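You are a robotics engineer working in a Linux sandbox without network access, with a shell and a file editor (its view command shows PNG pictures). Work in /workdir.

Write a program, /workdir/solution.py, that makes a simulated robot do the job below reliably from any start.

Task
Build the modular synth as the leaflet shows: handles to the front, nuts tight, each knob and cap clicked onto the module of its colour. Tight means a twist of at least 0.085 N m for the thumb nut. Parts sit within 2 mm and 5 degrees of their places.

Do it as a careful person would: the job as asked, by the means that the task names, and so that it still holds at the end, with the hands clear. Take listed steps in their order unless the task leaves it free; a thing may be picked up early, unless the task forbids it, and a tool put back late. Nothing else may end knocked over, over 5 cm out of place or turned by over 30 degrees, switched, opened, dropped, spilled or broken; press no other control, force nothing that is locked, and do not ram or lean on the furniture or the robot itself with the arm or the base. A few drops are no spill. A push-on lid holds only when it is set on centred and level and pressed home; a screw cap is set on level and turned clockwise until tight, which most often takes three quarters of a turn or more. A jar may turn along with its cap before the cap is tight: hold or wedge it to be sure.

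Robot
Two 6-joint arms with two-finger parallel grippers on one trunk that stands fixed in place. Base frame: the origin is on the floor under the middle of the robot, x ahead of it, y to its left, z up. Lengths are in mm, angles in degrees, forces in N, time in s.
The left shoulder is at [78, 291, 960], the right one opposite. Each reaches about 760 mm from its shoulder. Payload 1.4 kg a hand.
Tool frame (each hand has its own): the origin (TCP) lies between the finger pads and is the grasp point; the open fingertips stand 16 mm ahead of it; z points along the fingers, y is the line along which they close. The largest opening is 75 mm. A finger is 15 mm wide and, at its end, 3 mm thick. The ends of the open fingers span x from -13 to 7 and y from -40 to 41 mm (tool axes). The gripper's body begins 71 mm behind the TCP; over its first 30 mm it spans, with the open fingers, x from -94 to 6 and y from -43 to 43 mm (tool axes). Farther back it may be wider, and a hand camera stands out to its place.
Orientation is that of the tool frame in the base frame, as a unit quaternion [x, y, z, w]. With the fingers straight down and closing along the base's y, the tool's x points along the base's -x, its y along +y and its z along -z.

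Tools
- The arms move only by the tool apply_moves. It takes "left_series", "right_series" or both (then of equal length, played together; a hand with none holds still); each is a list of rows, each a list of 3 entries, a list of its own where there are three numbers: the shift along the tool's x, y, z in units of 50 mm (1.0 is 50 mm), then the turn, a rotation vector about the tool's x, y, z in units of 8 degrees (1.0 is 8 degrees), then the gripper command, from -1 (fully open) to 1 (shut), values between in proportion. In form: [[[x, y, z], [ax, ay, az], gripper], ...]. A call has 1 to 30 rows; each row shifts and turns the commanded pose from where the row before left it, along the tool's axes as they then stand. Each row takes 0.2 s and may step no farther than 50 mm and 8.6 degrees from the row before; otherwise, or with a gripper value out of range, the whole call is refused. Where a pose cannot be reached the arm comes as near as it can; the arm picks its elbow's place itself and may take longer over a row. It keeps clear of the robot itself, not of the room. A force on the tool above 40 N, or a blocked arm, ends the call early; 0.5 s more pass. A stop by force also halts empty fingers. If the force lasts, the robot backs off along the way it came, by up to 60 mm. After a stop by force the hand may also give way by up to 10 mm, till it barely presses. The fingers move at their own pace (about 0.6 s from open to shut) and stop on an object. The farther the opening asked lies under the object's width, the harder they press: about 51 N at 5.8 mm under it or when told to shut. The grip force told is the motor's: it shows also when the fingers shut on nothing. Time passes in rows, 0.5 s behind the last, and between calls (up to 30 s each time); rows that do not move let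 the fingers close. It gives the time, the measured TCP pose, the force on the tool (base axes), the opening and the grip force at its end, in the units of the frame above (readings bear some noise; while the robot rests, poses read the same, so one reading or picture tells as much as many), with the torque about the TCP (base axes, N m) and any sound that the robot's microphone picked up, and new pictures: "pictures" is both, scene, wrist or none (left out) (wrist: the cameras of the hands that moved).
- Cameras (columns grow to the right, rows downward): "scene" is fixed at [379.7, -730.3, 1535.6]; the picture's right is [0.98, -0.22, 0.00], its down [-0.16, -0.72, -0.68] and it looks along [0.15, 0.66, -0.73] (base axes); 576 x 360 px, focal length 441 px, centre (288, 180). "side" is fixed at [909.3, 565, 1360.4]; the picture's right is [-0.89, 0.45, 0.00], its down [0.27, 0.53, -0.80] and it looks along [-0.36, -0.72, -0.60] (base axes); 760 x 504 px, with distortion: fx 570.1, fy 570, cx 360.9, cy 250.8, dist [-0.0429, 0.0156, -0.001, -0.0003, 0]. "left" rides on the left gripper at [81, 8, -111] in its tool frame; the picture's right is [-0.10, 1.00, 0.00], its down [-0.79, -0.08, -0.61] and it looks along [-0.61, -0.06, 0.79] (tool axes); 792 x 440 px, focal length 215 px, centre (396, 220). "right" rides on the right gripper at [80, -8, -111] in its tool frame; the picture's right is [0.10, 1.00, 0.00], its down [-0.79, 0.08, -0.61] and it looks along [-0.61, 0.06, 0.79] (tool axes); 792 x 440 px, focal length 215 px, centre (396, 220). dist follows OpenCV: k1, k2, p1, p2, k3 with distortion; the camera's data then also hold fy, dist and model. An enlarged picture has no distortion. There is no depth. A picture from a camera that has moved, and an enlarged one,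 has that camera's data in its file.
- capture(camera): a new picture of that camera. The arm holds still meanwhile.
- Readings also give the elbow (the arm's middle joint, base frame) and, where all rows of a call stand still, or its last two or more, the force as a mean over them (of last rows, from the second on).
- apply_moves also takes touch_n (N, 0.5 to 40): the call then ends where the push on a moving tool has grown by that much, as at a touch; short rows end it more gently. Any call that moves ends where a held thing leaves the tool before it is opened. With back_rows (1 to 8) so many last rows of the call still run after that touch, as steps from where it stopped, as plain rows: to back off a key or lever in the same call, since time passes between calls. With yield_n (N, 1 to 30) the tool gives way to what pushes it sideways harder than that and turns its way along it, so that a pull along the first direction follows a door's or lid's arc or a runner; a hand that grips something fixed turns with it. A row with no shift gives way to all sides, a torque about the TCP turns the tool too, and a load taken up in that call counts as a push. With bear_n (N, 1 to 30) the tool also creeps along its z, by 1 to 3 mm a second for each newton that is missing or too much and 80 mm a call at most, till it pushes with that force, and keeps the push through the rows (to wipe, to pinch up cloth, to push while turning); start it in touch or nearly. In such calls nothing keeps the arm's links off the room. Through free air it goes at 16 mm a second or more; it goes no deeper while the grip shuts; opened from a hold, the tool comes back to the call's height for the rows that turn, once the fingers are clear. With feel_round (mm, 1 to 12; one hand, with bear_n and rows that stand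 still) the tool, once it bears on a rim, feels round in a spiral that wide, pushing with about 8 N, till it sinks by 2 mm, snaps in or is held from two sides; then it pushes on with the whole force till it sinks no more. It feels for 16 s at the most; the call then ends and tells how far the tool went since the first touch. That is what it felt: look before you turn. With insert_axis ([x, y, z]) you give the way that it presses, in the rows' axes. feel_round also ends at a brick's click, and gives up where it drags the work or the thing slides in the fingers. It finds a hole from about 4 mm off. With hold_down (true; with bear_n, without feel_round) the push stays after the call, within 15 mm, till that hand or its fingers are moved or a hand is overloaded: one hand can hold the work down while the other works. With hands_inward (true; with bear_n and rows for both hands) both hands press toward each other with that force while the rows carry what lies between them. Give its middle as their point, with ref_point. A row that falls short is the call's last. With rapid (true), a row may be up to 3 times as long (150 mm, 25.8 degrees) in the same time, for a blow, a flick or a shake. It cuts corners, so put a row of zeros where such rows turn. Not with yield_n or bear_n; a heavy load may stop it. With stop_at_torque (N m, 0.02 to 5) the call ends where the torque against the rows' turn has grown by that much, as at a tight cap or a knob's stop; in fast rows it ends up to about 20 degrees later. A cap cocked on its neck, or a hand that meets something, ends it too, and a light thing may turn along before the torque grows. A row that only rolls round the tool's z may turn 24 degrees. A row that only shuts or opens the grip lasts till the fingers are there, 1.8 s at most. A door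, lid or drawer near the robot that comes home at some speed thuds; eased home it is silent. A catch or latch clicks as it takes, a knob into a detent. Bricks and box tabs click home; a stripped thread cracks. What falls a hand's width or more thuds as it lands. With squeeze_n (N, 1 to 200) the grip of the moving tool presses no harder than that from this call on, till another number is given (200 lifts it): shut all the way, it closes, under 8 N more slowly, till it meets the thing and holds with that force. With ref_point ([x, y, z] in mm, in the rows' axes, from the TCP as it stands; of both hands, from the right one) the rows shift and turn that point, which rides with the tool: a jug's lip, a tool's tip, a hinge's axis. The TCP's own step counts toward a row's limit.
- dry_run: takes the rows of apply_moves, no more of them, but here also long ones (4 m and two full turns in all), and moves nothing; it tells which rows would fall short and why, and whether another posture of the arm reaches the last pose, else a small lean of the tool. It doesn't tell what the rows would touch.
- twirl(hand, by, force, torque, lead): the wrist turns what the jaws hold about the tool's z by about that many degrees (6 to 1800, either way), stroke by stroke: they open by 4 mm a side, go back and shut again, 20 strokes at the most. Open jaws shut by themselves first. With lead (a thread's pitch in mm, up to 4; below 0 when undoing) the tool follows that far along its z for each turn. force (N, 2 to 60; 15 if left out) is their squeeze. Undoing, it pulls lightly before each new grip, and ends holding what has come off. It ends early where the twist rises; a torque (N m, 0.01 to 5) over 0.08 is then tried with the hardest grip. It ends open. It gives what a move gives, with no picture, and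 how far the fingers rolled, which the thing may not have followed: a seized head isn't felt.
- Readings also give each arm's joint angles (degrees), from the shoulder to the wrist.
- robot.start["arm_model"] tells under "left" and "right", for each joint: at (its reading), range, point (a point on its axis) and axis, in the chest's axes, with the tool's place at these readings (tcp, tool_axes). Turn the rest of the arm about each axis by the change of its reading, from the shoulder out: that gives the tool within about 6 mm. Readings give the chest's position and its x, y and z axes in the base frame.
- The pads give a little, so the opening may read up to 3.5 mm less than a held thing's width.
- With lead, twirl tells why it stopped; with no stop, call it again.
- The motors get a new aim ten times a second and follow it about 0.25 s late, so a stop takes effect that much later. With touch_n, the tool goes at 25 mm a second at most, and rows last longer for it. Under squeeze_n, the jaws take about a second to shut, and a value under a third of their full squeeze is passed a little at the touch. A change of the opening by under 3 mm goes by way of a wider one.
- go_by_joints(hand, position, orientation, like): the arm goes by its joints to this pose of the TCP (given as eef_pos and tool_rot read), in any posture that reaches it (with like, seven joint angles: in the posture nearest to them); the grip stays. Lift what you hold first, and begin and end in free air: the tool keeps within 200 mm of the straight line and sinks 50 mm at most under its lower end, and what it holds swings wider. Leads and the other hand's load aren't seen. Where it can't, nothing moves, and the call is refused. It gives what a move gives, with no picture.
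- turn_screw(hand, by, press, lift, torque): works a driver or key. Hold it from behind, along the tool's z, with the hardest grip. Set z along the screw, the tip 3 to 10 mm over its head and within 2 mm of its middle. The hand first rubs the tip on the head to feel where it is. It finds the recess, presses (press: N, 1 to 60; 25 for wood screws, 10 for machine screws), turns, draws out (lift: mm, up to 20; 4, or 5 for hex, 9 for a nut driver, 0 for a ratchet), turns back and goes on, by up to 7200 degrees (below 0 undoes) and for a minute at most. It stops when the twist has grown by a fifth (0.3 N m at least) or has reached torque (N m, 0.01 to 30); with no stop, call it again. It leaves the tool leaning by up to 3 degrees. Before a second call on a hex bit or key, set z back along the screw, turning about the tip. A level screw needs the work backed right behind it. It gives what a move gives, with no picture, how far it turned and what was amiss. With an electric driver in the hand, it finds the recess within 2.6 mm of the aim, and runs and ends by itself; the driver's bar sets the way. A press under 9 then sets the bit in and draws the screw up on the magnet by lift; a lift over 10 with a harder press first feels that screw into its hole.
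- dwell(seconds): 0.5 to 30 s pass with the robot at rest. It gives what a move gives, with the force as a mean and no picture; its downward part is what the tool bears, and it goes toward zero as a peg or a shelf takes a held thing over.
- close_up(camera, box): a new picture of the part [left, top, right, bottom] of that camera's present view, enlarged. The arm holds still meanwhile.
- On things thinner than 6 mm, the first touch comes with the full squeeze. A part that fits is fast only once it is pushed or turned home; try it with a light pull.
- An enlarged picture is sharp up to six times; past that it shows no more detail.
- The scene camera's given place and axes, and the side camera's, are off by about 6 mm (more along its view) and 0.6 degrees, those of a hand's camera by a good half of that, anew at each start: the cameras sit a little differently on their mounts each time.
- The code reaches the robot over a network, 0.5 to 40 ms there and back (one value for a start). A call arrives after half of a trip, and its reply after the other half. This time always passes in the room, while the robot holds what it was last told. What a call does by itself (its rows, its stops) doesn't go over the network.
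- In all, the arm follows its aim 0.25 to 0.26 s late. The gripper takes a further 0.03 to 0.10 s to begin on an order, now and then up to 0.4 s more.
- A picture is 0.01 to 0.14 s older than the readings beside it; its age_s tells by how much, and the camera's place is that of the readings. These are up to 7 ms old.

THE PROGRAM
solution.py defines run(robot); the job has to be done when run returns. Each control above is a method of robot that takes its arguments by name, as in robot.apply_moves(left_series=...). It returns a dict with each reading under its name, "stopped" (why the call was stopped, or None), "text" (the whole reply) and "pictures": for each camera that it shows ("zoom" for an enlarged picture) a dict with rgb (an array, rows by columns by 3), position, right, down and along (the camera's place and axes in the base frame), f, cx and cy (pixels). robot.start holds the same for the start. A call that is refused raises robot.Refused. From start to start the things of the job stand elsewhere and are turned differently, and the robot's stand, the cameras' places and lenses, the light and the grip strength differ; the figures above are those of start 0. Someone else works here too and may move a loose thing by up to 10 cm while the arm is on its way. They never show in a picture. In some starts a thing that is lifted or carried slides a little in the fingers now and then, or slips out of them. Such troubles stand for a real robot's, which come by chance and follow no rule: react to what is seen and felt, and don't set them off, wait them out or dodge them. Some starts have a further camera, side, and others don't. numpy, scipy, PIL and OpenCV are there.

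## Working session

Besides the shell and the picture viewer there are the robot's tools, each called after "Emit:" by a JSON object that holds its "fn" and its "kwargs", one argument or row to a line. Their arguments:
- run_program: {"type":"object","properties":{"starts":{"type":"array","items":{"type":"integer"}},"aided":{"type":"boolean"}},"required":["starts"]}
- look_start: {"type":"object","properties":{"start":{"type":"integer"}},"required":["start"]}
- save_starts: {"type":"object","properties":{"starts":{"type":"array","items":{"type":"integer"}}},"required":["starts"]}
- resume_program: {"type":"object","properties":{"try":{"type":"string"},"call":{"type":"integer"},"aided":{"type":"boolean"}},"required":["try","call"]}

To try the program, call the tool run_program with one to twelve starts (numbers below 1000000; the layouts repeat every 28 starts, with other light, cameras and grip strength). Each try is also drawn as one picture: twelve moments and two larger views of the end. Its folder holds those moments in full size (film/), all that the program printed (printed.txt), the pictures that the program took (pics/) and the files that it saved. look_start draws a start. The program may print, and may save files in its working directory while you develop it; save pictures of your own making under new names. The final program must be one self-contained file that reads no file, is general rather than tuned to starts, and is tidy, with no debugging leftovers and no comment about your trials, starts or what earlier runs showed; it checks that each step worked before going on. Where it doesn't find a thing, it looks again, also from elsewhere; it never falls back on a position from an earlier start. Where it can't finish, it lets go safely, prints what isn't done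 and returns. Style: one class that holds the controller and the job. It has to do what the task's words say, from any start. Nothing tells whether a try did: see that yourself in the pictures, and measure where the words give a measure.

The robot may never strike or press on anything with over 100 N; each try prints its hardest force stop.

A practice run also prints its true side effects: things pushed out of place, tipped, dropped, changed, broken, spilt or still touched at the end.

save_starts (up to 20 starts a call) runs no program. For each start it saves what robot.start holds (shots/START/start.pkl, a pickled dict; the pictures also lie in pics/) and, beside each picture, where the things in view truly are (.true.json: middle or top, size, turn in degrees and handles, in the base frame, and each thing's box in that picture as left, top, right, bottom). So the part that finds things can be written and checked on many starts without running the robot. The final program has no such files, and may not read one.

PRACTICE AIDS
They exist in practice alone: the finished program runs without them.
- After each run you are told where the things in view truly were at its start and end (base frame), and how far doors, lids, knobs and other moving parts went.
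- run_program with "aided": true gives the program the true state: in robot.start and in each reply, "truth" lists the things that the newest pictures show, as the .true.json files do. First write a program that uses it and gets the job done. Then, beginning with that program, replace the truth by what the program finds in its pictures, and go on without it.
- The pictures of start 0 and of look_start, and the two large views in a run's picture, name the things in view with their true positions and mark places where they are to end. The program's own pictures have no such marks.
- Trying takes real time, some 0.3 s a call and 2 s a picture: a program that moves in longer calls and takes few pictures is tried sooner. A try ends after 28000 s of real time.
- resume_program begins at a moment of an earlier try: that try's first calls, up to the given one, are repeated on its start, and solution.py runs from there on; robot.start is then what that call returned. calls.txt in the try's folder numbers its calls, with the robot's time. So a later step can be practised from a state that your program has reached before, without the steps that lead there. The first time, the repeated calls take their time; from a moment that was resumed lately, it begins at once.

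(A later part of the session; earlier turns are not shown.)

```bash
cd /workdir && cat src/k_job.py src/debug.py
```

```text
    # ------------------------------------------------------------ the steps

    def get_ready(self):
        for arm in self.arms:
            for lookout in LOOKOUTS:
                self.travel(arm, self.station(arm, *lookout))
                if self.find_fingers(arm):
                    break
        self.survey(least=4)

    def stow(self, thing, place):
        """Moves a thing out of the lane, to where it will be handy once the case stands at its place."""
        seat = min((place @ self.seat_in_case(step) for step in self.steps if step.name == thing.name),
                   key=lambda seat: norm(seat[:3, 3] - self.where(thing)[:3, 3]))
        plan = self.plan(thing, seat, direct=False)
        insist(np.isfinite(plan.cost), f"there is no room for the {thing.name}")
        self.shift(plan)

    def place_case(self):
        """Slides the case to where the hands can work on it, after clearing its way."""
        insist(self.placed(self.case), "the case is not found")
        plan = self.plan_case()
        if plan.arm:
            self.lane = self.lane_to(plan.place)
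            for thing in sorted(self.standing_in(self.lane), key=lambda thing: -thing.shape.size):
                self.stow(thing, plan.place)
            self.grasp(plan.arm, self.case, plan.grip)
            self.track(plan.arm, self.case)
            way = (plan.place - self.where(self.case))[:2, 3]
            way *= 1 + 20 / norm(way)  # the wrist gives way by so much
            self.move(plan.arm, [level(*way, 0.5) @ self.where(plan.arm.tool)], pace=6)
            self.follow(plan.arm, self.case)
            self.leave_on_table(plan.arm, self.case)
            self.lane = TRUNK < 0
            self.track(plan.arm, self.case)

    def mount(self, step):
        """Puts a part on its seat, makes it fast there and checks that it sits right."""
        insist(self.placed(self.case), "the case is not found")
        if not step.part:
            arm = self.fetch(step)
            self.heard = ""
            self.insert(arm, step)
            if step.name == "nut":
                self.start_thread(arm, step.part)
                self.let_go(arm)
        elif step.name != "nut":
            arm = self.take_again(step.part)
        if step.name == "nut":
            arm = self.tighten(step)
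        elif step.host is not self.case:
            self.click(arm)
        self.let_go(arm)
        if not self.snapped():
            self.inspect(arm, step)
            insist(step.host is self.case, f"the {step.name} hasn't clicked")
            insist(self.misfit(step.part, step)[1] < 2, f"the {step.name} is not home")
        step.done = True

    def take_again(self, part):
        """Grips a part that is on its seat but not home, and presses it; tells the arm."""
        plan = self.plan(part, self.where(part), regrip=np.inf)
        insist(np.isfinite(plan.cost), f"no hand reaches the {part.name}")
        self.straddle(plan.arm, part, plan.grip)
        self.jaws(plan.arm, 0)
        self.press(plan.arm, 7)
        return plan.arm

    def inspect(self, arm, step):
        part = step.part
        if not (self.find_on_host(arm, part) and self.on_seat(part, step)):
            self.unseat(part)
            raise RuntimeError(f"the {part.name} is not on its seat")

    def empty_hands(self):
        for arm in self.arms:
            if arm.held and self.width(arm) > 5:
                self.rise(arm, 15)
                self.set_down(arm, self.free_rests(arm.held, self.covered(but=arm.held)))
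            elif self.case.parent is arm.tool:
                self.leave_on_table(arm, self.case)
            elif not arm.parked:
                if arm.held:
                    arm.held.parent = None
                self.let_go(arm)

    def recover(self):
        self.lane = TRUNK < 0
        busy = min(self.arms, key=lambda arm: arm.parked)
        place = self.where(busy.tool)[:3, 3]
        self.loosen(busy.base, [2, 2, 2, 0.1, 0.1, 0.1])
        self.loosen(busy.joints, np.full(6, 0.3))
        self.empty_hands()
        self.survey(least=1, near=place)

    def attempt(self, action, *arguments):
        """Does a step; after a setback it takes stock and tries again. Tells whether the step is done."""
        for count in range(7):
            try:
                if count:
                    self.recover()
                action(*arguments)
                return True
            except (RuntimeError, self.robot.Refused) as trouble:
                print(f"Setback: {trouble}.")
        return False

    def withdraw(self):
        self.empty_hands()
        for arm in self.arms:
            self.park(arm)

    def build(self):
        if self.attempt(self.get_ready) and self.attempt(self.place_case):
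            all(step.done or self.attempt(self.mount, step) for step in self.steps)
        self.attempt(self.withdraw)
        left = [step.name for step in self.steps if not step.done]
        print("Not done: " + ", ".join(left) if left else "The synth is built.")

# ================= DEV ONLY
import pickle, traceback, time, os, sys, zlib, base64
np.set_printoptions(precision=2,suppress=True,linewidth=220)
_OUT=open('o.txt','w'); _LOGF=open('log.pkl','wb'); _N=[0]; _B=[None]; _T0=time.time(); _CALLS=[]; _NC=[0]
def say(*a):
    print(f"{_B[0].reading['clock']:.0f}" if _B[0] else '',*a,file=_OUT); _OUT.flush()
def p6(T): return np.r_[T[:3,3],turn_of(T)].round(1)
def hl(T): return f"{T[:3,3].round()} h{np.degrees(np.arctan2(-T[0,1],T[1,1])):.0f} l{-np.degrees(np.arcsin(np.clip(T[2,0],-1,1))):.0f}"
def _pack(v):
    return dict(png=cv2.imencode('.jpg',v.rgb,[cv2.IMWRITE_JPEG_QUALITY,92,cv2.IMWRITE_JPEG_SAMPLING_FACTOR,cv2.IMWRITE_JPEG_SAMPLING_FACTOR_444])[1],f=v.f,centre=v.centre)
def _log(**e):
    pickle.dump(e,_LOGF);_LOGF.flush();_N[0]+=1
def _wrap(name,before=None,after=None):
    if not hasattr(SynthBuilder,name): return
    f=getattr(SynthBuilder,name)
    def g(self,*a,**k):
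        _B[0]=self
        if before: before(self,*a,**k)
        r=f(self,*a,**k)
        if after: after(self,r,*a,**k)
        return r
    setattr(SynthBuilder,name,g)
def _match(self,fit,arm,thing,*a,**k):
    guess,_,S=self.expect(arm,thing);cam=self.where(arm.camera);st=gap(fit.pose,guess)
    say(f'  #{_N[0]}',arm.hand[0],thing.name,'' if fit.good else 'BAD',f'sh {fit.share:.2f} n {fit.seen:.0f} sur {np.sqrt(st@inv(S)@st):.1f}','d',gap(cam@fit.pose,cam@guess).round(1))
    views=[m[0] for m in fit.marks] or [_V[0]]
    _log(t=self.reading['clock'],hand=arm.hand,name=thing.name,views=[_pack(v) for v in views],marks=[(i,pixels(m[0],carry(fit.pose,m[1].points)).astype(np.float32),m[3]) for i,m in enumerate(fit.marks)],pose=fit.pose,guess=guess,S=S,cam=cam,tool=self.where(arm.tool),width=self.width(arm),share=fit.share,good=fit.good,held=arm.held is thing,angles=arm.angles,aim=arm.aim,
        others=[(o.name,self.where(o)) for o in self.known(thing)],table=self.table.local[2,3])
_wrap('match',after=_match)
_V=[None]
_wrap('close_up',after=lambda s,r,*a,**k:_V.__setitem__(0,r))
def _fa(s,arm,view,height):
    if not hasattr(view,'logged'):
        view.logged=1;say(f'  #{_N[0]} wide',arm.hand)
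        _log(hand=arm.hand,name='wide',views=[{**_pack(view),'png':cv2.imencode('.png',view.rgb)[1]}],marks=[],share=0,cam=s.where(arm.camera),table=s.table.local[2,3],open=np.packbits(view.open))
_wrap('from_above',_fa)
def _take(s,r,reply):
    if reply.get('stopped'): say('STOPPED',reply['stopped'])
    if reply.get('heard'): say('HEARD',reply['heard'])
_wrap('take',after=_take)
def _send(s,r,arm,*a,**k):
    h=arm.hand;R=s.reading
    _CALLS.append(dict(t=R['clock'],hand=h,aim=arm.aim.copy(),q=arm.angles.copy(),w=np.r_[R[h+'_contact_force'],R[h+'_torque']],width=R[h+'_grip_width'],tool=s.where(arm.tool)))
_wrap('send',after=_send)
def state(b,arm,tag=''):
    r=b.reading;h=arm.hand
    say(tag,h[0],hl(b.where(arm.tool)),'F',r[h+'_contact_force'],'Tz',r[h+'_torque'][2],'w',r[h+'_grip_width'],'elb',arm.angles[2].round())
def pic(b,arm,points,tag,margin=10):
    v=b.close_up(arm,carry(inv(b.where(arm.camera)),points),margin);say(f'  #{_N[0]} pic',tag)
    _log(hand=arm.hand,name=tag,views=[_pack(v)],marks=[],share=0)
def chart(b):
    z=b.table.local[2,3];im=np.dstack([np.clip(b.clutter-z,0,100)*2+55*(b.clutter>z+1),b.bare*90+b.lane*50,np.clip(b.terrain()-z,0,70)*2+100*b.covered()]).astype(np.uint8)[::-1,::-1]
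    say(f'  #{_N[0]} chart');_log(hand='',name='chart',views=[dict(png=cv2.imencode('.png',im)[1])],marks=[],share=0)
def checkpoint(b,*a,**k):
    for arm in b.arms: arm.lens.rgb=arm.lens.smooth=None;arm.tool.shape=None
    for t in b.kit: t.kind=t.shape=None
    open(f'ck{_NC[0]}.pkl','wb').write(zlib.compress(pickle.dumps({k:v for k,v in b.__dict__.items() if k!='robot'}),1))
    for t in b.kit: t.kind=KINDS[t.name];t.shape=t.kind.shape
    say('CHECKPOINT call',_NC[0],f'real {time.time()-_T0:.0f}')
def _survey(b,r,*a,**k):
    chart(b);say('SURVEY',[(t.name,*b.where(t)[:2,3].round().astype(int).tolist(),round(yaw_of(b.where(t)))) for t in b.known() if t.parent is b.table],'MISSING',[t.name for t in b.kit if b.missing(t)],'z',b.table.local[2,3].round(1))
_wrap('survey',after=_survey)
_wrap('read_lettering',after=lambda s,r,*a:say('  front',round(s.best_look_at_wall,2),round(yaw_of(s.case.local))))
_wrap('plan',after=lambda s,r,t,*a,**k:say('PLAN',t.name,s.where(t)[:2,3].round(),f'{r.cost:.1f}',r.arm.hand,hl(s.where(t)@r.grip.pose),'rest',None if r.rest is None else p6(r.rest)))
_wrap('plan_case',after=lambda s,r,*a:say('PLAN CASE',f'{r.cost:.1f}',p6(s.where(s.case)),'->',p6(r.place),r.arm and (r.arm.hand,hl(r.grip.pose))))
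_wrap('plan_strokes',after=lambda s,r,n:say('STROKES',r[0].hand,len(r[1]),hl(s.where(n)@r[1][0])))
_wrap('grasp',after=lambda s,r,arm,t,g:(state(s,arm,'grasped '+t.name),say('   in hand',gap(inv(t.local),g.pose).round(1))))
_wrap('lower',after=lambda s,r,arm,at,*a,**k:state(s,arm,f'lowered {r:.1f} {gap(s.where(arm.tool),at)[:2].round(1)}'))
_wrap('stroke',after=lambda s,r,arm,*a,**k:state(s,arm,f'stroke {_CALLS[-2]["w"][5]} {"T" if r else "-"} {hl(_CALLS[-2]["tool"]).split("]")[1]} w {_CALLS[-2]["width"]} z {[t.part for t in s.steps if t.part and not t.done][-1].local[2,3]-54:.1f} case {p6(s.case.local)[[0,1,5]]}'))
_wrap('press',after=lambda s,r,arm,*a,**k:state(s,arm,f'press {a}'))
_wrap('misfit',after=lambda s,r,*a,**k:say('   misfit',r.round(1)))
_wrap('mount',lambda s,step:(checkpoint(s),say('=== MOUNT',step.name,step.seat[:2,3])))
_wrap('place_case',lambda s:(checkpoint(s),say('=== CASE')))
class _Abort(Exception): pass
_SB=[0];MAX_SETBACKS=5;MAX_REAL=3600;_print=print
def print(*a,**k):
    _print(*a,**k)
    if 'file' not in k and str(a[0]).startswith('Setback'):
        say('!!! SETBACK call',_NC[0],*a,[f.name for f in traceback.extract_tb(sys.exc_info()[2]) if f.name!='g']);_SB[0]+=1
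        if _SB[0]>MAX_SETBACKS or time.time()-_T0>MAX_REAL: raise _Abort()
class _Robot:
    def __init__(s,r): s.r=r
    def __getattr__(s,n):
        v=getattr(s.r,n)
        if n in('start','Refused'): return v
        def f(*a,**k):
            _NC[0]+=1;return v(*a,**k)
        return f
def run(robot):
    try:
        if 'RESUME' in globals():
            b=SynthBuilder.__new__(SynthBuilder);b.__dict__.update(pickle.loads(zlib.decompress(base64.b64decode(RESUME))));b.robot=_Robot(robot);_NC[0]=RESUME_CALL
            for t in b.kit: t.kind=KINDS[t.name];t.shape=t.kind.shape
            SynthBuilder.get_ready=lambda s:None
            if any(s.done for s in b.steps) or RESUME_PLACED: SynthBuilder.place_case=lambda s:None
        else: b=SynthBuilder(_Robot(robot))
        _B[0]=b
        experiment(b) if 'experiment' in globals() else b.build()
    except _Abort: say('ABORT')
    except Exception:
        say(traceback.format_exc()); print(traceback.format_exc()[-600:])
    finally:
        say('END calls',_NC[0],f'real {time.time()-_T0:.0f}');pickle.dump(_CALLS,open('calls.pkl','wb'))
```

```bash
cd /workdir && cat src/g_core.py
```

```text
# ---------------------------------------------------------------- the job

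# Tool poses of the left arm as x, y, z, heading and lean; the right arm mirrors them.
PARKED = (230, 360, 1000, 0, 15)
LOOKOUTS = [(360, 220, 950, 0, 2), (500, 200, 960, 0, 25), (460, 60, 920, -10, 22),
            (510, 360, 920, 10, 25), (330, 110, 900, -10, 10), (350, 380, 900, 10, 10)]

SLIDE = np.array([1, 1, 0, 0, 0, 0.6])  # how a thing on the table may move unseen
SLIP = np.array([0.6, 0.4, 1.2, 1, 2, 1])  # one in the fingers
LOOSE = np.array([1, 1, 1, 1.5, 1.5, 1])  # one that was let go on the synth
SEATED = np.array([0.5, 0.5, 0.15, 0.1, 0.1, 0.35])  # one that is home
ANYWHERE = np.array([100, 100, 0.2, 0.1, 0.1, 50])
TIGHT = 1.5 * 0.085  # N m: a tight nut's twist, with a margin
REGRIP = 5.0  # the cost of setting a part down on its way, on the scale of strain()


def insist(condition, trouble):
    if not condition:
        raise RuntimeError(trouble)


class SynthBuilder:
    """The controller and the job. A step that goes wrong raises RuntimeError and is then tried anew."""

    def __init__(self, robot):
        self.robot, self.reading, self.heard = robot, robot.start, ""
        self.nodes, self.spread = [], np.zeros((0, 0))
        self.table = self.add("table", None, level(z=robot.start["chest position"][2] - 220), [0, 0, 30, 0, 0, 0])
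        self.lost = self.add("lost", self.table, np.eye(4), np.zeros(6))
        self.arms = [self.new_arm(hand) for hand in SIDE]
        self.kit = [self.add(name, None, np.eye(4), ANYWHERE) for name in ["case", *(step[0] for step in LEAFLET)]]
        self.case = self.kit[0]
        self.steps = [Record(name=name, host=self.named(host)[0], seat=seat, part=None, done=False)
                      for name, host, seat in LEAFLET]
        self.seen_free = np.zeros((len(LAYERS), *TRUNK.shape), bool)
        self.wood_votes, self.clutter = 0 * TRUNK, 0 * TRUNK
        self.top = self.bare = self.lane = TRUNK < 0
        self.best_look_at_wall = 0.0
        self.chance = np.random.default_rng(0)

    # ------------------------------------------------------------ what is where
    # Arms, cameras and things form a tree of poses, and one Kalman filter holds the doubt about them all.
    # A thing's parent is the table, a tool or what it is mounted on; one that isn't found has none.
    # One that is no longer seen hangs under "lost", so that the arms still keep clear of its last place.

    def add(self, name, parent, local, doubt):
        kind = KINDS.get(name)
        node = Record(slot=slice(len(self.spread), len(self.spread) + 6), name=name, kind=kind, shape=kind and kind.shape)
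        self.spread = np.pad(self.spread, (0, 6))
        self.nodes.append(node)
        self.attach(node, parent, local, doubt)
        return node

    def attach(self, node, parent, local, doubt):
        node.parent, node.local = parent, local
        self.spread[node.slot] = self.spread[:, node.slot] = 0
        self.loosen(node, doubt)

    def hand_over(self, thing, parent, doubt):
        self.attach(thing, parent, inv(self.where(parent)) @ self.where(thing), doubt)

    def loosen(self, node, doubt):
        """Adds doubt, given along and about the parent's axes; how a round thing is spun doesn't matter."""
        axes = both(node.local[:3, :3].T)
        axes[5] *= not (node.kind and node.kind.round)
        self.spread[node.slot, node.slot] += axes * np.square(doubt) @ axes.T

    def new_arm(self, hand):
        picture = self.reading["pictures"][hand]
        axes = Rotation.from_matrix(np.c_[picture["right"], picture["down"], picture["along"]]).as_matrix()
        arm = Record(hand=hand, side=SIDE[hand], lens=view_of(picture), opening=75.0, held=None, parked=False)
        arm.foot = frame(self.reading["chest position"] + ARM_FOOT * [1, arm.side, 1])
        arm.aim = arm.angles = joints_of(inv(arm.foot) @ self.read_pose(arm))
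        arm.base = self.add("base", None, arm.foot, [12, 12, 12, 0.5, 0.8, 0.5])
        arm.joints = self.add("joints", arm.base, np.eye(4), [0.6, 0.6, 0.6, 2.5, 2.5, 2])
        arm.joints.offsets, arm.joints.arm = np.zeros(6), arm
        arm.tool = self.add("tool", arm.joints, np.eye(4), WOBBLE)
        arm.camera = self.add("camera", arm.tool, inv(self.read_pose(arm)) @ frame(picture["position"], axes),
                              [3, 3, 4, 0.35, 0.35, 0.35])
        return arm

    def read_pose(self, arm):
        axes = Rotation.from_quat(self.reading[arm.hand + "_tool_rot"]).as_matrix()
        return frame(self.reading[arm.hand + "_eef_pos"], axes)

    def named(self, name):
        return [thing for thing in self.kit if thing.name == name]

    def placed(self, thing):
        return not self.missing(thing) and (not thing.parent.kind or self.placed(thing.parent))

    def missing(self, thing):
        return not thing.parent or thing.parent is self.lost

    def known(self, *but):
        return [thing for thing in self.kit if self.placed(thing) and all(thing is not other for other in but)]

    def footing(self, thing):
        return thing if thing.parent is self.table else self.case

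    def mounted(self, host):
        return [step.part for step in self.steps if step.part and step.host is host]

    def where(self, node):
        local = links_of(node.arm.angles + node.offsets)[2] if node.name == "joints" else node.local
        return self.where(node.parent) @ local if node.parent else local

    def slopes(self, node, place):
        """How each unknown nudges a place that rides on the node."""
        slopes = np.zeros((6, len(self.spread)))
        while node:
            if node.name == "joints":
                base = self.where(node.parent)
                points, axes, _ = links_of(node.arm.angles + node.offsets)
                slopes[:, node.slot] = turning(carry(base, points), axes @ base[:3, :3].T, place)
            else:
                pose = self.where(node)
                slopes[:, node.slot] = np.c_[both(pose[:3, :3])[:, :3], turning(pose[:3, 3], pose[:3, :3].T, place)]
            node = node.parent
        return slopes

    def correct(self, steps):
        for node in self.nodes:
            step = steps[node.slot]
            if node.name == "joints":
                node.offsets = node.offsets + step
            else:
                node.local = node.local @ frame(step[:3], rot(step[3:]))

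    def seen_from(self, arm, thing):
        return inv(self.where(arm.camera)) @ self.where(thing)

    def expect(self, arm, thing):
        """The thing's pose in the camera's frame, how the unknowns change it, and its covariance as a picture shows it."""
        guess, place = self.seen_from(arm, thing), self.where(thing)[:3, 3]
        slopes = both(self.where(arm.camera)[:3, :3].T) @ (self.slopes(thing, place) - self.slopes(arm.camera, place))
        length, breadth, _ = np.maximum(np.ptp(thing.shape.corners, axis=0), 30)
        ranging = 0.003 if thing.shape.size > 80 else 0.006
        errors = np.c_[both(guess[:3, :3]) * [0.08, 0.08, 0.15, 25 / breadth, 25 / length, 15 / max(length, breadth)],
                       np.r_[ranging * guess[:3, 3], 0, 0, 0]]
        return guess, slopes, slopes @ self.spread @ slopes.T + errors @ errors.T

    def believe(self, arm, thing, fit):
        """Corrects all poses so that the camera sees the thing as it was fitted."""
        guess, slopes, spread = self.expect(arm, thing)
        gain = self.spread @ slopes.T @ inv(spread)
        noise = (np.eye(6) - slopes @ gain) @ gap(fit.pose, guess)
        for _ in range(3):
            surprise = gap(fit.pose, self.seen_from(arm, thing)) - noise
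            self.correct(gain @ np.linalg.pinv(slopes @ gain, 0.02) @ surprise)
        self.spread -= gain @ (spread - inv(fit.trust)) @ gain.T
        self.spread = (self.spread + self.spread.T) / 2

    # ------------------------------------------------------------ measuring

    def close_up(self, arm, points, margin):
        """A close-up that frames points of the camera's frame, with a margin in mm."""
        points = (points[:, None] + margin * np.array([[1, 1, 0], [-1, -1, 0]])).reshape(-1, 3)
        places = np.clip(pixels(arm.lens, points), 0, arm.lens.size)
        half = arm.lens.size / 2 / np.clip((arm.lens.size / (np.ptp(places, axis=0) + 1)).min(), 1.01, 6)
        middle = np.clip((places.min(0) + places.max(0)) / 2, half, arm.lens.size - half)
        reply = self.robot.close_up(camera=arm.hand, box=np.r_[middle - half, middle + half].tolist())
        self.heard += str(reply.get("heard", ""))
        return view_of(reply["pictures"]["zoom"])

    def views_of(self, arm, shape, pose, blockers, margin):
        """A close-up of the whole of a shape at a pose in the camera's frame, and of its halves if that is coarse."""
        points = outline(arm.lens, shape, pose, blockers).points
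        if len(points) < 8:
            points = shape.points
        views = [self.close_up(arm, carry(pose, points), margin)]
        if views[0].f < 2.5 * arm.lens.f and margin < 12:
            length = points[:, np.ptp(points, axis=0).argmax()]
            half = length > (length.min() + length.max()) / 2
            views += [self.close_up(arm, carry(pose, part), 3) for part in (points[half], points[~half])]
        return views

    def hand_blockers(self, arm, margin):
        tool, half = self.seen_from(arm, arm.tool), self.width(arm) / 2
        return [(PALM, tool, margin)] + [(FINGERS[side], tool @ level(y=side * half), margin) for side in FINGERS]

    def blockers(self, arm, things):
        """What may hide parts of some things from an arm's camera."""
        place = self.where(things[0])[:3, 3]
        others = [(other.shape, self.seen_from(arm, other), 2.5 if other is arm.held else -0.3) for other in self.known(*things)
                  if norm(self.where(other)[:3, 3] - place) < 60 + other.shape.size + things[0].shape.size]
        return others if things[0] is arm.tool else self.hand_blockers(arm, 0.8) + others

    def match(self, arm, thing, views=None, most=(60, 30)):
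        """Fits the outline of a thing and the large parts on it, near where it is expected; most limits shift and turn."""
        guess, _, spread = self.expect(arm, thing)
        reach = min(2 + 3 * np.sqrt(np.diag(spread)[:2].max()), most[0])
        turn = min(2 * np.sqrt(guess[:3, 2] @ spread[3:, 3:] @ guess[:3, 2]), most[1]) * (thing.shape.size > 10)
        stride = 200 / max(thing.shape.size, 15)
        yaws = stride * np.arange(-round(turn / stride), round(turn / stride) + 1)
        parts = [part for part in self.mounted(thing) if not part.kind.small]
        shape = joined([(thing.shape, np.eye(4)), *((part.shape, part.local) for part in parts)])
        blockers = self.blockers(arm, [thing, *parts])
        shown = views or self.views_of(arm, shape, guess, blockers, reach + 1)
        fit = locate(shown, shape, guess, inv(spread), reach, yaws, blockers)
        if reach > 11 and not views and fit.share > 0.3 and shown[0].f < 5 * arm.lens.f:
            shown = self.views_of(arm, shape, fit.pose, blockers, 6)
            fit = refine(shown, shape, fit.pose, guess, inv(spread), blockers, (8, 5, 3, 1.5, 1))
        if "knob" in thing.name and thing.parent is not self.table:  # it hardly shows on a panel of its own colour
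            scored(fit, ignored=KNOB_COLOURS)
        step, enough = gap(fit.pose, guess), min(0.5 + 0.02 * reach, 0.62 if parts else 0.77)
        fit.good = fit.share > enough and fit.seen > 30 and step @ inv(spread) @ step < 5 ** 2
        return fit

    def measure(self, arm, thing, views=None):
        fit = self.match(arm, thing, views)
        if fit.good:
            self.believe(arm, thing, fit)
        return fit.good

    def follow(self, arm, thing):
        """Measures a thing that may have moved a little since it was last seen; a mounted module goes with the case."""
        if not thing.kind.small and any(step.done and step.part is thing for step in self.steps):
            thing = self.case
        for doubt in (0.4, 2, 6):
            if thing.parent is arm.tool:
                self.loosen(thing, doubt * SLIP)
            else:
                self.loosen(self.footing(thing), doubt * SLIDE)
                self.loosen(arm.tool, min(doubt / 2, 2) * WOBBLE)
            if self.measure(arm, thing):
                return True
        return False

    def track(self, arm, *things):
        for thing in things:
            if not self.follow(arm, thing) and not (thing.parent.kind and self.find_on_host(arm, thing)):
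                if thing.parent is self.table:
                    thing.parent = self.lost
                raise RuntimeError(f"the {thing.name} is not seen where it was expected")

    def find_on_host(self, arm, part):
        """Measures how a part sits on what bears it. One that isn't fast and isn't seen there counts as gone."""
        self.track(arm, part.parent)
        for doubt in (0, 4):
            self.loosen(part, doubt * LOOSE)
            if self.measure(arm, part):
                return True
        if not any(step.done and step.part is part for step in self.steps):
            self.unseat(part)
            part.parent = None
        return False

    def unseat(self, part):
        for step in self.steps:
            if step.part is part:
                step.part = None

    def find_fingers(self, arm):
        """Learns where the camera sits on the hand, from the fingers at three openings."""
        found = 0
        for opening in (70, 40, 14):
            self.jaws(arm, opening)
            arm.tool.shape = shape_of(finger_solids(self.width(arm)), 0.6)
            view = self.close_up(arm, carry(self.seen_from(arm, arm.tool), [[0, 0, -5]]), 6)
            found += self.measure(arm, arm.tool, [view])
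        return found > 0

    # ------------------------------------------------------------ moving

    def take(self, reply):
        """Follows the readings; the farther an arm has moved, the less is known of its wobble."""
        self.reading = reply
        self.heard += str(reply.get("heard", ""))
        for arm in self.arms:
            angles = joints_of(inv(arm.foot) @ self.read_pose(arm))
            angles = np.clip(arm.angles, angles - PLAY, angles + PLAY)
            kept = 0.85 * np.exp(-norm(angles - arm.angles) / 40)
            arm.angles, arm.tool.local = angles, nudged(np.eye(4), kept * gap(arm.tool.local, np.eye(4)))
            self.spread[arm.tool.slot] *= kept
            self.spread[:, arm.tool.slot] *= kept
            self.loosen(arm.tool, WOBBLE * np.sqrt(1 - kept ** 2))

    def width(self, arm):
        return self.reading[arm.hand + "_grip_width"]

    def push(self, arm):
        return self.reading[arm.hand + "_contact_force"][2]

    def angles_for(self, arm, poses, straightest=LOWEST_JOINTS[2]):
        return joints_of(inv(self.where(arm.base)) @ poses, straightest + arm.joints.offsets[2]) - arm.joints.offsets

    def pose_at(self, arm, angles):
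        return self.where(arm.base) @ links_of(angles + arm.joints.offsets)[2]

    def send(self, arm, aims, rest=0, **options):
        """Plays rows that take the motors through aims, given as joint angles, and then rows of rest."""
        path = [arm.aim]
        for aim in aims:
            path += list(np.linspace(path[-1], aim, rows_for(path[-1], aim, "rapid" in options) + 1)[1:])
        path += path[-1:] * rest
        for first in range(0, len(path) - 1, 30):
            part = path[first:first + 31]
            steps = [inv(links_of(a)[2]) @ links_of(b)[2] for a, b in zip(part, part[1:])]
            rows = [[(step[:3, 3] / 50).round(9).tolist(), (turn_of(step) / 8).round(9).tolist(), 1 - arm.opening / 37.5]
                    for step in steps]
            self.take(self.robot.apply_moves(**{arm.hand + "_series": rows}, **options))
            stop = self.reading["stopped"]
            arm.aim = arm.angles if stop else part[-1]
            if stop and "stop_at_torque" in options and "force" not in stop:
                return
            insist(not stop, f"the {arm.hand} arm was stopped: {stop}")

    def move(self, arm, route, pace, rest=1, lead=1.0, wait=0, **options):
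        """Takes the tool along a route at so many mm a row; each joint's aim leads it by its dead band."""
        stops, turn = [self.where(arm.tool), *route], 18 if "rapid" in options else 7.6
        poses = np.array([pose for a, b in zip(stops, stops[1:]) for pose in between(a, b, pace, turn)])
        path = np.clip(self.angles_for(arm, poses @ inv(arm.tool.local)), LOWEST_JOINTS - 3, HIGHEST_JOINTS + 3)
        ahead, aims = np.clip(arm.aim - arm.angles, -DEAD_BAND, DEAD_BAND), [arm.aim] * wait
        for angles, step in zip(path, np.diff([arm.angles, *path], axis=0)):
            ahead = ahead + lead * np.minimum(abs(step) / (0.6 * DEAD_BAND), 1) * (np.sign(step) * DEAD_BAND - ahead)
            aims.append(angles + ahead)
        self.send(arm, aims, rest, **options)
        if self.push(arm) < TOUCH:  # the motors' true aims drift, but in free air they lie within the dead bands
            likely = np.clip(arm.aim, arm.angles - DEAD_BAND, arm.angles + DEAD_BAND)
            arm.aim = arm.aim + 0.4 * np.clip(likely - arm.aim, -1, 1)

    def jaws(self, arm, opening, squeeze=200):
        arm.opening = min(opening, 75)
        self.send(arm, [], rest=1, squeeze_n=squeeze)

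    def rise(self, arm, height, pace=5):
        self.move(arm, [up(self.where(arm.tool), height)], pace)

    def travel(self, arm, goal):
        """Takes the tool up, across and down to a goal, with the other arm out of the way."""
        for other in self.arms:
            if other is not arm:
                self.park(other)
        arm.parked = False
        self.cross(arm, goal)

    def cross(self, arm, goal):
        ends = np.array([self.where(arm.tool), goal])
        straightest = np.minimum(self.angles_for(arm, ends)[:, 2], 50)
        terrain = grown(np.maximum(self.terrain(but=arm.held), self.clutter), 12)
        cloud = hand_cloud(max(arm.opening, self.width(arm)))
        if arm.held:
            cloud = np.vstack([cloud, carry(arm.held.local, arm.held.kind.cloud)])
        for height in self.table.local[2, 3] + np.arange(50, 250, 15):
            ends[:, 2, 3] = np.maximum(ends[:, 2, 3], height)
            first, last = np.clip(self.angles_for(arm, ends, straightest), LOWEST_JOINTS, HIGHEST_JOINTS)
            count = 2 * int(norm((last - first) * [1, 1, 1, 0.5, 0.5, 0.5]) / 4.5) + 3
            path = np.array([self.pose_at(arm, angles) for angles in np.linspace(first, last, count)])
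            if headroom(terrain, path, cloud).min() > 12:
                break
        self.move(arm, [*path[::2], goal], pace=38)

    def station(self, arm, x, y, z, heading, lean):
        return tool_at((x, y * arm.side, z), heading * arm.side, lean)

    def park(self, arm):
        if not arm.parked:
            self.cross(arm, self.station(arm, *PARKED))
            arm.parked = True
```

```bash
cd /workdir && cat src/h_survey.py src/i_plan.py
```

```text
    # ------------------------------------------------------------ finding the things

    def survey(self, least=0, near=None):
        """Looks from one lookout after another till all things are found, and charts the free room."""
        tour = [(arm, self.station(arm, *lookout)) for first in range(0, len(LOOKOUTS), 2)
                for arm in self.arms[::-1 if first % 4 == 0 else 1] for lookout in LOOKOUTS[first:first + 2]]
        if near is not None:
            tour.sort(key=lambda stop: norm(stop[1][:3, 3] - near))
        for count, (arm, station) in enumerate(tour):
            if count >= least and len(self.known()) == len(self.kit) and self.best_look_at_wall:
                break
            arm.opening = 3
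            self.travel(arm, station)
            self.look_around(arm)
        self.chart_room()

    def look_around(self, arm):
        view = view_of(self.robot.capture(camera=arm.hand)["pictures"][arm.hand])
        rays = np.dstack([(np.dstack(np.meshgrid(*map(np.arange, view.size))) - view.centre) / view.f,
                          np.ones(view.size[::-1])])
        view.open = unblocked(400 * rays.reshape(-1, 3), self.hand_blockers(arm, 2)).reshape(rays.shape[:2])
        view.wood = 0.0
        shades, seen = self.from_above(arm, view, 0)
        red, green, blue = np.moveaxis(shades, -1, 0)
        view.wood = np.median(shades[seen & (abs(GRID[..., 0] - 520) < 110) & (red > green + 0.1) & (green > blue + 0.1)], 0)

        for thing in sorted(self.known(), key=lambda thing: norm(self.seen_from(arm, thing)[:3, 3])):
            if thing.parent is self.table and not thing.kind.small and self.in_sight(arm, thing):
                if not self.follow(arm, thing):
                    thing.parent = self.lost
        for thing in self.kit[::-1]:
            if not thing.kind.small and self.missing(thing):
                any(self.recognise_large(arm, thing, pose) for pose in self.likely_poses(arm, view, thing))
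        if self.placed(self.case) and not self.mounted(self.case):
            self.read_lettering(arm)

        for layer, height in enumerate(LAYERS):
            shades, seen = self.from_above(arm, view, height)
            self.seen_free[layer] |= seen & tinted(shades, "wood")
            if not height:
                self.wood_votes += seen * np.where(tinted(shades, "wood"), 1, -1)
        shades, seen = self.from_above(arm, view, 9)
        halo = disc(30) - np.pad(disc(22), 4)
        on_wood = cv2.filter2D((seen & tinted(shades, "wood")).astype(np.float32), -1, halo / halo.sum()) > 0.5
        near = norm(GRID[..., :2] - self.where(arm.camera)[:2, 3], axis=2) < 330
        covered = grown(self.covered(), 4)
        for spot in spots_in(shades, seen & on_wood & near & ~covered):
            self.recognise_small(arm, spot)

    def from_above(self, arm, view, height):
        """The shades in which a view shows the cells at a height, and which cells it shows."""
        points = carry(inv(self.where(arm.camera)) @ up(self.where(self.table), height), GRID)
        places = pixels(view, points)
        seen = in_view(view, points) & (sample(view.open.astype(np.float32), places) > 0.99)
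        return np.log(sample(view.rgb, places).astype(np.float32) + 12) - view.wood, seen

    def in_sight(self, arm, thing):
        points = carry(self.seen_from(arm, thing), thing.kind.cloud)
        shown = in_view(arm.lens, points) & unblocked(points, self.hand_blockers(arm, 2))
        return shown.mean() > 0.7 and norm(points.mean(0)) < 560

    def covered(self, but=None):
        return self.heights_of(self.known(but)) > self.table.local[2, 3] + 1.2

    def likely_poses(self, arm, view, thing):
        """Where patches of colour suggest that a thing stands, by its own face or those of the large parts on it."""
        for marker, local in [(part, part.local) for part in self.mounted(thing)[:3][::-1]] + [(thing, np.eye(4))]:
            shades, seen = self.from_above(arm, view, local[2, 3] + marker.kind.face[2])
            for pose in patches_in(np.where(seen, tinted(shades, marker.kind.tint), 0.4), *marker.kind.face[:2]):
                turn = 180 * (abs(wrap(yaw_of(pose) - yaw_of(thing.local @ local))) > 90)
                yield pose @ level(yaw=turn) @ inv(level(*local[:2, 3], 0, yaw_of(local)))

    def recognise_large(self, arm, thing, pose):
        """Checks a close-up for the thing at about this pose, and for a module either way round."""
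        fits, before = [], (thing.parent, thing.local)
        for turn in (0, 180) if "module" in thing.name else (0,):
            self.attach(thing, self.table, pose @ level(yaw=turn), ANYWHERE)
            if self.in_sight(arm, thing):
                fits.append((thing.local, self.match(arm, thing, most=(thing.shape.size / 5, 4))))
        fits.sort(key=lambda pair: -pair[1].share)
        shares = [fit.share for _, fit in fits] + [0]
        if fits and fits[0][1].good and shares[0] > shares[1] + 0.08:
            self.attach(thing, self.table, fits[0][0], ANYWHERE)
            self.believe(arm, thing, fits[0][1])
        else:
            self.attach(thing, *before, np.zeros(6))
        return self.placed(thing)

    def read_lettering(self, arm):
        """Turns the case's frame round if need be: of its two long walls only the front one bears lettering."""
        for turn in (0, 180):
            wall = self.seen_from(arm, self.case) @ level(yaw=turn)
            points = carry(wall, LETTERING)
            sharpness = arm.lens.f * wall[:3, 0] @ points[0] / norm(points[0]) ** 2
            shown = in_view(arm.lens, points) & unblocked(points, self.blockers(arm, [self.case]))
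            if sharpness > max(0.12, self.best_look_at_wall) and shown.all():
                self.best_look_at_wall = sharpness
                view = self.close_up(arm, points, 4)
                dark, bright = np.percentile(sample(view.smooth, pixels(view, points)[None]).mean(-1), [15, 90])
                if (bright + 12 > 1.5 * (dark + 12)) != (turn == 0):
                    self.attach(self.case, self.table, self.case.local @ level(yaw=180), [2, 2, 0.2, 0.1, 0.1, 1])
                    self.measure(arm, self.case)
                return

    def recognise_small(self, arm, spot):
        """Checks a close-up of a spot for each small part that is still missing."""
        missing = {thing.name: thing for thing in self.kit if thing.kind.small and self.missing(thing)}
        if not missing:
            return
        table = self.seen_from(arm, self.table) @ frame(spot)
        view = self.close_up(arm, carry(table, [9 * UP]), 25)
        shades = np.log(view.smooth + 12)
        shades -= np.median(sample(shades, pixels(view, carry(table, np.c_[ring(0, 0, 32, 90), np.zeros(90)]))[None]), 1)
        fits = []
        for thing in missing.values():
            self.attach(thing, self.table, frame(spot), ANYWHERE)
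            if self.tint_share(view, shades, thing, table) > 0.15:
                fit = self.match(arm, thing, [view], most=(9, 90))
                if fit.good and fit.share > 0.72 and self.tint_share(view, shades, thing, fit.pose) > 0.45:
                    fits.append((thing, fit))
            thing.parent = None
        if fits:
            thing, fit = max(fits, key=lambda pair: pair[1].share)
            pose = self.where(arm.camera) @ fit.pose
            if not chart_at(grown(self.covered(), 4), pose[:3, 3]):
                self.attach(thing, self.table, level(*pose[:2, 3], 0, yaw_of(pose)), ANYWHERE)
                self.believe(arm, thing, fit)

    def tint_share(self, view, shades, thing, pose):
        """How much of the rim of a small part's top, at a pose in the camera's frame, has its tint."""
        length, breadth, height = thing.kind.face
        rim = np.c_[ring(0, 0, 0.42) * [length, breadth], np.full(32, height)]
        return tinted(sample(shades, pixels(view, carry(pose, rim))[None]), thing.kind.tint).mean()

    def chart_room(self):
        """Charts the table's top, its bare part, and how high what else stands on it may be."""
        self.top = behind_edge(np.sign(self.wood_votes))
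        self.seen_free[0] |= grown(self.covered(), 8)
        self.bare = self.top & ~without_specks(~self.seen_free[0], 2)
        heights = np.append(LAYERS, 220)[np.cumprod(~self.seen_free, 0).sum(0)] * ~self.bare * ~grown(~self.top, 6)
        self.clutter = (self.table.local[2, 3] + without_specks(heights, 4)).astype(np.float32)

    # ------------------------------------------------------------ planning

    def heights_of(self, things):
        """The heights of the table, of some things on it and of the robot's trunk."""
        heights = TRUNK + np.float32(self.table.local[2, 3])
        solids = [solid for thing in things for solid in moved(thing.shape.solids, self.where(thing))]
        for solid in sorted(solids, key=lambda solid: solid.corners[:, 2].max()):
            fill(heights, solid.corners, solid.corners[:, 2].max())
        return heights

    def terrain(self, but=None):
        return self.heights_of(thing for thing in self.kit if thing.parent and thing is not but)

    def strain(self, arm, tools):
        """How badly tool poses suit fine work: a stretched arm and a leaning hand steer poorly."""
        strain = ((np.degrees(np.arccos(np.clip(-tools[..., 2, 2], -1, 1))) - 11) / 12) ** 2
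        for height in (45, 0):
            angles = self.angles_for(arm, up(tools.reshape(-1, 4, 4), height)).reshape(*strain.shape, 6)
            strain = np.where(((angles > LOWEST_JOINTS + 2) & (angles < HIGHEST_JOINTS - 2)).all(-1), strain, np.inf)
        return strain + (np.maximum(60 - angles[..., 2], 0) / 9) ** 2 + (angles[..., 5] / 130) ** 2

    def crowding(self, tools, strain, width, terrain):
        """Adds to the strain of tool poses for what the open hand comes close to."""
        cloud, reached = hand_cloud(width + SPARE), np.isfinite(strain)
        tips = cloud[cloud[:, 2] > -50]
        roomy = grown(np.maximum(terrain, self.clutter), 6)
        close = np.minimum(headroom(roomy, tools[reached], tips), headroom(roomy, tools[reached], cloud[cloud[:, 2] <= -50]) - 12)
        costs = strain.copy()
        costs[reached] += np.where(headroom(terrain, tools[reached], cloud) < -1.5, np.inf, np.clip(-close / 5, 0, 12))
        return costs

    def grip_costs(self, thing, poses, care, terrain=None):
        """The cost of holding a thing at poses, by pose, spin of the thing, arm and grip."""
        tools = poses[:, None, None] @ thing.kind.spins[:, None] @ np.array([grip.pose for grip in thing.kind.grips])
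        widths = np.array([grip.width for grip in thing.kind.grips])
        costs = [care * self.strain(arm, tools) for arm in self.arms]
        if terrain is not None:
            for cost, width in product(costs, set(widths)):
                cost[..., widths == width] = self.crowding(tools[:, :, widths == width], cost[..., widths == width], width, terrain)
        return np.stack(costs, 2)

    def free_rests(self, thing, taken):
        """Poses at which a thing could stand on the bare table, clear of the cells that are taken."""
        free = self.bare & ~grown(~self.top, 12) & ~taken
        room = CELL * cv2.distanceTransform(free.astype(np.uint8), cv2.DIST_L2, 5)
        places = GRID[::6, ::6][((room > 18) & (GRID[..., 0] < 650) & (abs(GRID[..., 1]) < 420))[::6, ::6]]
        turns = [level(yaw=yaw) for yaw in range(0, 360 // len(thing.kind.spins), 15)]
        rests = np.tile(turns, (len(places), 1, 1))
        rests[:, :3, 3] = np.repeat(places, len(turns), 0) + self.table.local[:3, 3]
        rests = rests[chart_at(room, carry(rests, thing.kind.cloud[thing.kind.cloud[:, 2] < 1])).min(1) > 10]
        return self.chance.permutation(rests)[:40000 // len(thing.kind.grips) // len(thing.kind.spins)]

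    def plan(self, thing, seat, regrip=REGRIP, direct=True):
        """The next leg of the cheapest way to a seat: its cost, arm and grip, and a rest if it ends on the table."""
        terrain = self.terrain(but=thing)
        taking = self.grip_costs(thing, self.where(thing)[None], 0.3, terrain)[0]
        fitting = self.grip_costs(thing, seat[None], 1.0, terrain if direct else None)[0].min(0)
        costs, rests = (taking + fitting + (0 if direct else np.inf))[None], [None]
        if costs.min() > regrip + 1:
            poses = self.free_rests(thing, self.lane | self.covered(but=thing))
            terrain = np.maximum(terrain, self.lane * np.float32(self.table.local[2, 3] + RAIL_TOP))
            detours = sum(norm((poses - end)[:, :2, 3], axis=1) for end in (self.where(thing), seat)) / 1000
            resting, onward = self.grip_costs(thing, poses, 0.3, terrain).min(1) + detours[:, None, None], fitting
            for _ in range(3):
                by_rest = resting + regrip + (resting + onward).min((1, 2), keepdims=True)
                onward = np.minimum(fitting, by_rest.min(0, initial=np.inf))
            costs, rests = np.concatenate([costs, taking + by_rest[:, None]]), [None, *poses]
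        rest, spin, arm, grip = np.unravel_index(costs.argmin(), costs.shape)
        grip = thing.kind.grips[grip]
        return Record(cost=costs.min(), thing=thing, arm=self.arms[arm], rest=rests[rest],
                      grip=Record(pose=thing.kind.spins[spin] @ grip.pose, width=grip.width))

    def best_of(self, arm, poses):
        """Of poses for the held thing, in any of its spins, the one that suits the arm best, if any does."""
        poses = (poses[:, None] @ arm.held.kind.spins).reshape(-1, 4, 4)
        tools = poses @ inv(arm.held.local)
        costs = self.crowding(tools, self.strain(arm, tools), self.width(arm) - 8, self.terrain(but=arm.held))
        insist(np.isfinite(costs).any(), f"the {arm.held.name} can't be brought to its place as it is held")
        return poses[costs.argmin()]

    def lane_to(self, place):
        corners = np.vstack([carry(pose, self.case.shape.corners) for pose in (self.where(self.case), place)])
        return grown(footprint(corners), 8)

    def standing_in(self, cells):
        return [thing for thing in self.known(self.case) if thing.parent is self.table
                and cells[footprint(carry(self.where(thing), thing.shape.corners))].any()]

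    def seat_in_case(self, step):
        return step.seat if step.host is self.case else self.step_for(step.host).seat @ step.seat

    def step_for(self, thing):
        return next(step for step in self.steps if step.name == thing.name)

    def plan_case(self):
        """Where the case is best worked on, for as little clearing as can be, and how to slide it there."""
        now = self.where(self.case)
        places = np.array([frame((x, y, now[2, 3]), now[:3, :3]) for x in range(390, 600, 8) for y in range(-200, 201, 20)])
        footing = ~grown(~self.top, 8) & ~without_specks(self.top & ~self.bare, 10)
        places = np.array([now, *places[chart_at(footing, carry(places, self.case.kind.cloud)).all(1)]])
        costs = np.zeros(len(places))
        for step in self.steps:
            if not step.done:
                fitting = self.grip_costs(self.named(step.name)[0], places @ self.seat_in_case(step), 1.0).min((1, 3))
                costs += np.minimum(fitting, fitting.min(1, keepdims=True) + REGRIP).mean(1).clip(0, 100)
        plans = [Record(cost=costs[0] - REGRIP, place=now, arm=None)]
        for index in 1 + np.argsort(costs[1:])[:40]:
            sliding = self.grip_costs(self.case, np.array([now, places[index]]), 0.3).sum(0)[0]
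            arm, grip = np.unravel_index(sliding.argmin(), sliding.shape)
            clearing = sum(REGRIP * (1 if thing.kind.small else 2) for thing in self.standing_in(self.lane_to(places[index])))
            plans.append(Record(cost=costs[index] + sliding.min() + clearing, place=places[index], arm=self.arms[arm],
                                grip=self.case.kind.grips[grip]))
        return min(plans, key=lambda plan: plan.cost)

    def plan_strokes(self, nut):
        """The arm and the run of grips, each one spin further clockwise, with which to turn a nut."""
        costs = self.grip_costs(nut, self.where(nut)[None], 1.0, self.terrain(but=nut))[0]
        worst = np.maximum.accumulate([np.roll(costs, -k, 0) for k in range(11)])[2:]
        worst += 40 / np.arange(2, 11).reshape(-1, 1, 1, 1)
        insist(np.isfinite(worst).any(), "no hand can turn the nut where it is")
        length, first, arm, grip = np.unravel_index(worst.argmin(), worst.shape)
        return self.arms[arm], np.roll(nut.kind.spins, -first, 0)[:length + 3] @ nut.kind.grips[grip].pose
```

Emit:
{"fn": "run_program", "kwargs": {
  "starts": [34,35,39]
}}

```text
start 34: the program ran to its end; ended at 1583 s after 1319 calls; force stops 0; side effects: none; picture: runs/024_start34/film.png
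truly, at the start (base frame, mm): synth case middle [639.0, 48.0, 770.0], turned -97.0 degrees; power board middle [447.0, 12.0, 747.0], turned -128.0 degrees; oscillator module middle [719.0, 318.0, 763.0], turned -60.0 degrees; filter module middle [615.0, -243.0, 763.0], turned -80.0 degrees; envelope module middle [604.0, 219.0, 763.0], turned -89.0 degrees; mixer module middle [602.0, -156.0, 763.0], turned -92.0 degrees; thumb nut middle [407.0, -117.0, 747.0], turned 102.0 degrees; thumb nut middle [416.0, 340.0, 747.0], turned -89.0 degrees; thumb nut middle [455.0, 189.0, 747.0], turned 128.0 degrees; thumb nut middle [544.0, 304.0, 747.0], turned 122.0 degrees; knob middle [481.0, -178.0, 748.0], turned -65.0 degrees; knob middle [484.0, -266.0, 748.0], turned -74.0 degrees; knob middle [415.0, -190.0, 748.0], turned -65.0 degrees; knob middle [399.0, 230.0, 748.0], turned -123.0 degrees; knob middle [494.0, 152.0, 748.0], turned -58.0 degrees; knob middle [476.0, -125.0, 748.0], turned 104.0 degrees
truly, at the end (base frame, mm): synth case middle [446.0, 25.0, 770.0], turned -91.0 degrees; power board middle [446.0, 25.0, 758.0], turned -91.0 degrees; oscillator module middle [448.0, 101.0, 790.0], turned -91.0 degrees; filter module middle [447.0, 50.0, 790.0], turned -91.0 degrees; envelope module middle [446.0, 0.0, 790.0], turned -91.0 degrees; mixer module middle [445.0, -50.0, 790.0], turned -91.0 degrees; thumb nut middle [506.0, -52.0, 801.0], turned -3.0 degrees; thumb nut middle [508.0, 50.0, 801.0], turned -164.0 degrees; thumb nut middle [508.0, 100.0, 801.0], turned 88.0 degrees; thumb nut middle [507.0, -1.0, 801.0], turned 21.0 degrees; knob middle [474.0, 101.0, 804.0], turned -36.0 degrees; knob middle [436.0, 101.0, 804.0], turned -30.0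 degrees; knob middle [435.0, 51.0, 804.0], turned -36.0 degrees; knob middle [473.0, 50.0, 804.0], turned -138.0 degrees; knob middle [472.0, -1.0, 804.0], turned -74.0 degrees; knob middle [434.0, 0.0, 804.0], turned 74.0 degrees
Setback: the left arm was stopped: stopped in row 8 (left hand): the held thing left the tool; the commanded pose is now the measured one.
Setback: the left arm was stopped: stopped in row 8 (left hand): the held thing left the tool; the commanded pose is now the measured one.
Setback: the nut is not seen where it was expected.
Setback: something is in the way to the yellow knob.
The synth is built.

start 35: the program ran to its end; ended at 1050 s after 1192 calls; force stops 0; side effects: sy nut0 is still touched; picture: runs/024_start35/film.png
truly, at the start (base frame, mm): synth case middle [522.0, 103.0, 770.0], turned -97.0 degrees; power board middle [318.0, 82.0, 747.0], turned -110.0 degrees; oscillator module middle [575.0, 377.0, 763.0], turned -128.0 degrees; filter module middle [498.0, -181.0, 763.0], turned -85.0 degrees; envelope module middle [520.0, 265.0, 763.0], turned -90.0 degrees; mixer module middle [553.0, -75.0, 763.0], turned -84.0 degrees; thumb nut middle [448.0, -51.0, 747.0], turned 91.0 degrees; thumb nut middle [411.0, 413.0, 747.0], turned -170.0 degrees; thumb nut middle [312.0, 222.0, 747.0], turned 117.0 degrees; thumb nut middle [415.0, 300.0, 747.0], turned 64.0 degrees; knob middle [342.0, -76.0, 748.0], turned -83.0 degrees; knob middle [329.0, -171.0, 748.0], turned 92.0 degrees; knob middle [439.0, -96.0, 748.0], turned -62.0 degrees; knob middle [321.0, 273.0, 748.0], turned -56.0 degrees; knob middle [371.0, 279.0, 748.0], turned -83.0 degrees; knob middle [385.0, -94.0, 748.0],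 turned -85.0 degrees
truly, at the end (base frame, mm): synth case middle [399.0, 62.0, 770.0], turned -90.0 degrees; power board middle [400.0, 62.0, 758.0], turned -90.0 degrees; oscillator module middle [400.0, 138.0, 790.0], turned -90.0 degrees; filter module middle [400.0, 88.0, 790.0], turned -90.0 degrees; envelope module middle [399.0, 37.0, 790.0], turned -90.0 degrees; mixer module middle [399.0, -14.0, 790.0], turned -90.0 degrees; thumb nut middle [406.0, -121.0, 757.0], turned 93.0 degrees; thumb nut middle [427.0, 417.0, 747.0], turned 7.0 degrees; thumb nut middle [461.0, -14.0, 801.0], turned 91.0 degrees; thumb nut middle [461.0, 138.0, 801.0], turned 14.0 degrees; knob middle [342.0, -76.0, 748.0], turned -83.0 degrees; knob middle [329.0, -171.0, 748.0], turned 92.0 degrees; knob middle [439.0, -96.0, 748.0], turned -62.0 degrees; knob middle [321.0, 273.0, 748.0], turned -56.0 degrees; knob middle [371.0, 279.0, 748.0], turned -83.0 degrees; knob middle [385.0, -94.0, 748.0], turned -85.0 degrees
Setback: the board is not on its seat.
Setback: no board is found.
Setback: no board is found.
Setback: the fingers didn't close on the nut.
Setback: the nut is not seen where it was expected.
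Setback: the nut can't be brought to its place as it is held.

start 39: the program ran to its end; ended at 1170 s after 1002 calls; force stops 0; side effects: none; picture: runs/024_start39/film.png
truly, at the start (base frame, mm): synth case middle [486.0, 12.0, 770.0], turned 173.0 degrees; power board middle [318.0, 28.0, 747.0], turned -88.0 degrees; oscillator module middle [576.0, 341.0, 763.0], turned -97.0 degrees; filter module middle [541.0, -243.0, 763.0], turned -104.0 degrees; envelope module middle [622.0, 228.0, 763.0], turned -72.0 degrees; mixer module middle [484.0, -126.0, 763.0], turned -85.0 degrees; thumb nut middle [425.0, -235.0, 747.0], turned 170.0 degrees; thumb nut middle [428.0, 171.0, 747.0], turned 148.0 degrees; thumb nut middle [298.0, 188.0, 747.0], turned 73.0 degrees; thumb nut middle [505.0, 187.0, 747.0], turned 122.0 degrees; knob middle [332.0, -108.0, 748.0], turned -43.0 degrees; knob middle [381.0, -219.0, 748.0], turned -95.0 degrees; knob middle [341.0, -166.0, 748.0], turned -60.0 degrees; knob middle [355.0, 260.0, 748.0], turned -69.0 degrees; knob middle [447.0, 258.0, 748.0], turned -91.0 degrees; knob middle [388.0, -149.0, 748.0], turned -71.0 degrees
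truly, at the end (base frame, mm): synth case middle [427.0, 11.0, 770.0], turned 178.0 degrees; power board middle [426.0, 10.0, 758.0], turned -2.0 degrees; oscillator module middle [503.0, 9.0, 790.0], turned 178.0 degrees; filter module middle [452.0, 9.0, 790.0], turned 178.0 degrees; envelope module middle [401.0, 11.0, 790.0], turned 178.0 degrees; mixer module middle [350.0, 14.0, 790.0], turned 178.0 degrees; thumb nut middle [500.0, -53.0, 801.0], turned 159.0 degrees; thumb nut middle [450.0, -51.0, 801.0], turned 85.0 degrees; thumb nut middle [399.0, -50.0, 801.0], turned 56.0 degrees; thumb nut middle [348.0, -48.0, 801.0], turned 56.0 degrees; knob middle [332.0, -108.0, 748.0], turned -43.0 degrees; knob middle [503.0, -17.0, 804.0], turned -81.0 degrees; knob middle [341.0, -166.0, 748.0], turned -60.0 degrees; knob middle [355.0, 260.0, 748.0], turned -69.0 degrees; knob middle [447.0, 258.0, 748.0], turned -91.0 degrees; knob middle [388.0, -149.0, 748.0], turned -71.0 degrees
]) - sample(measure, places - line.normals[index, None])
           ~~~~~~^^^^^^^^^^^^^^^^^^^^^^^^^^^^^^^^^^^^^^^^^^^^^
  File "solution.py", line 332, in sample
    return cv2.remap(image, places[..., 0], places[..., 1], cv2.INTER_LINEAR, borderMode=cv2.BORDER_REPLICATE)
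           ~~~~~~~~~^^^^^^^^^^^^^^^^^^^^^^^^^^^^^^^^^^^^^^^^^^^^^^^^^^^^^^^^^^^^^^^^^^^^^^^^^^^^^^^^^^^^^^^^^^
cv2.error: OpenCV(4.12.0) /io/opencv/modules/imgproc/src/imgwarp.cpp:1713: error: (-215:Assertion failed) dst.cols < SHRT_MAX && dst.rows < SHRT_MAX && src.cols < SHRT_MAX && src.rows < SHRT_MAX in function 'remap'
```

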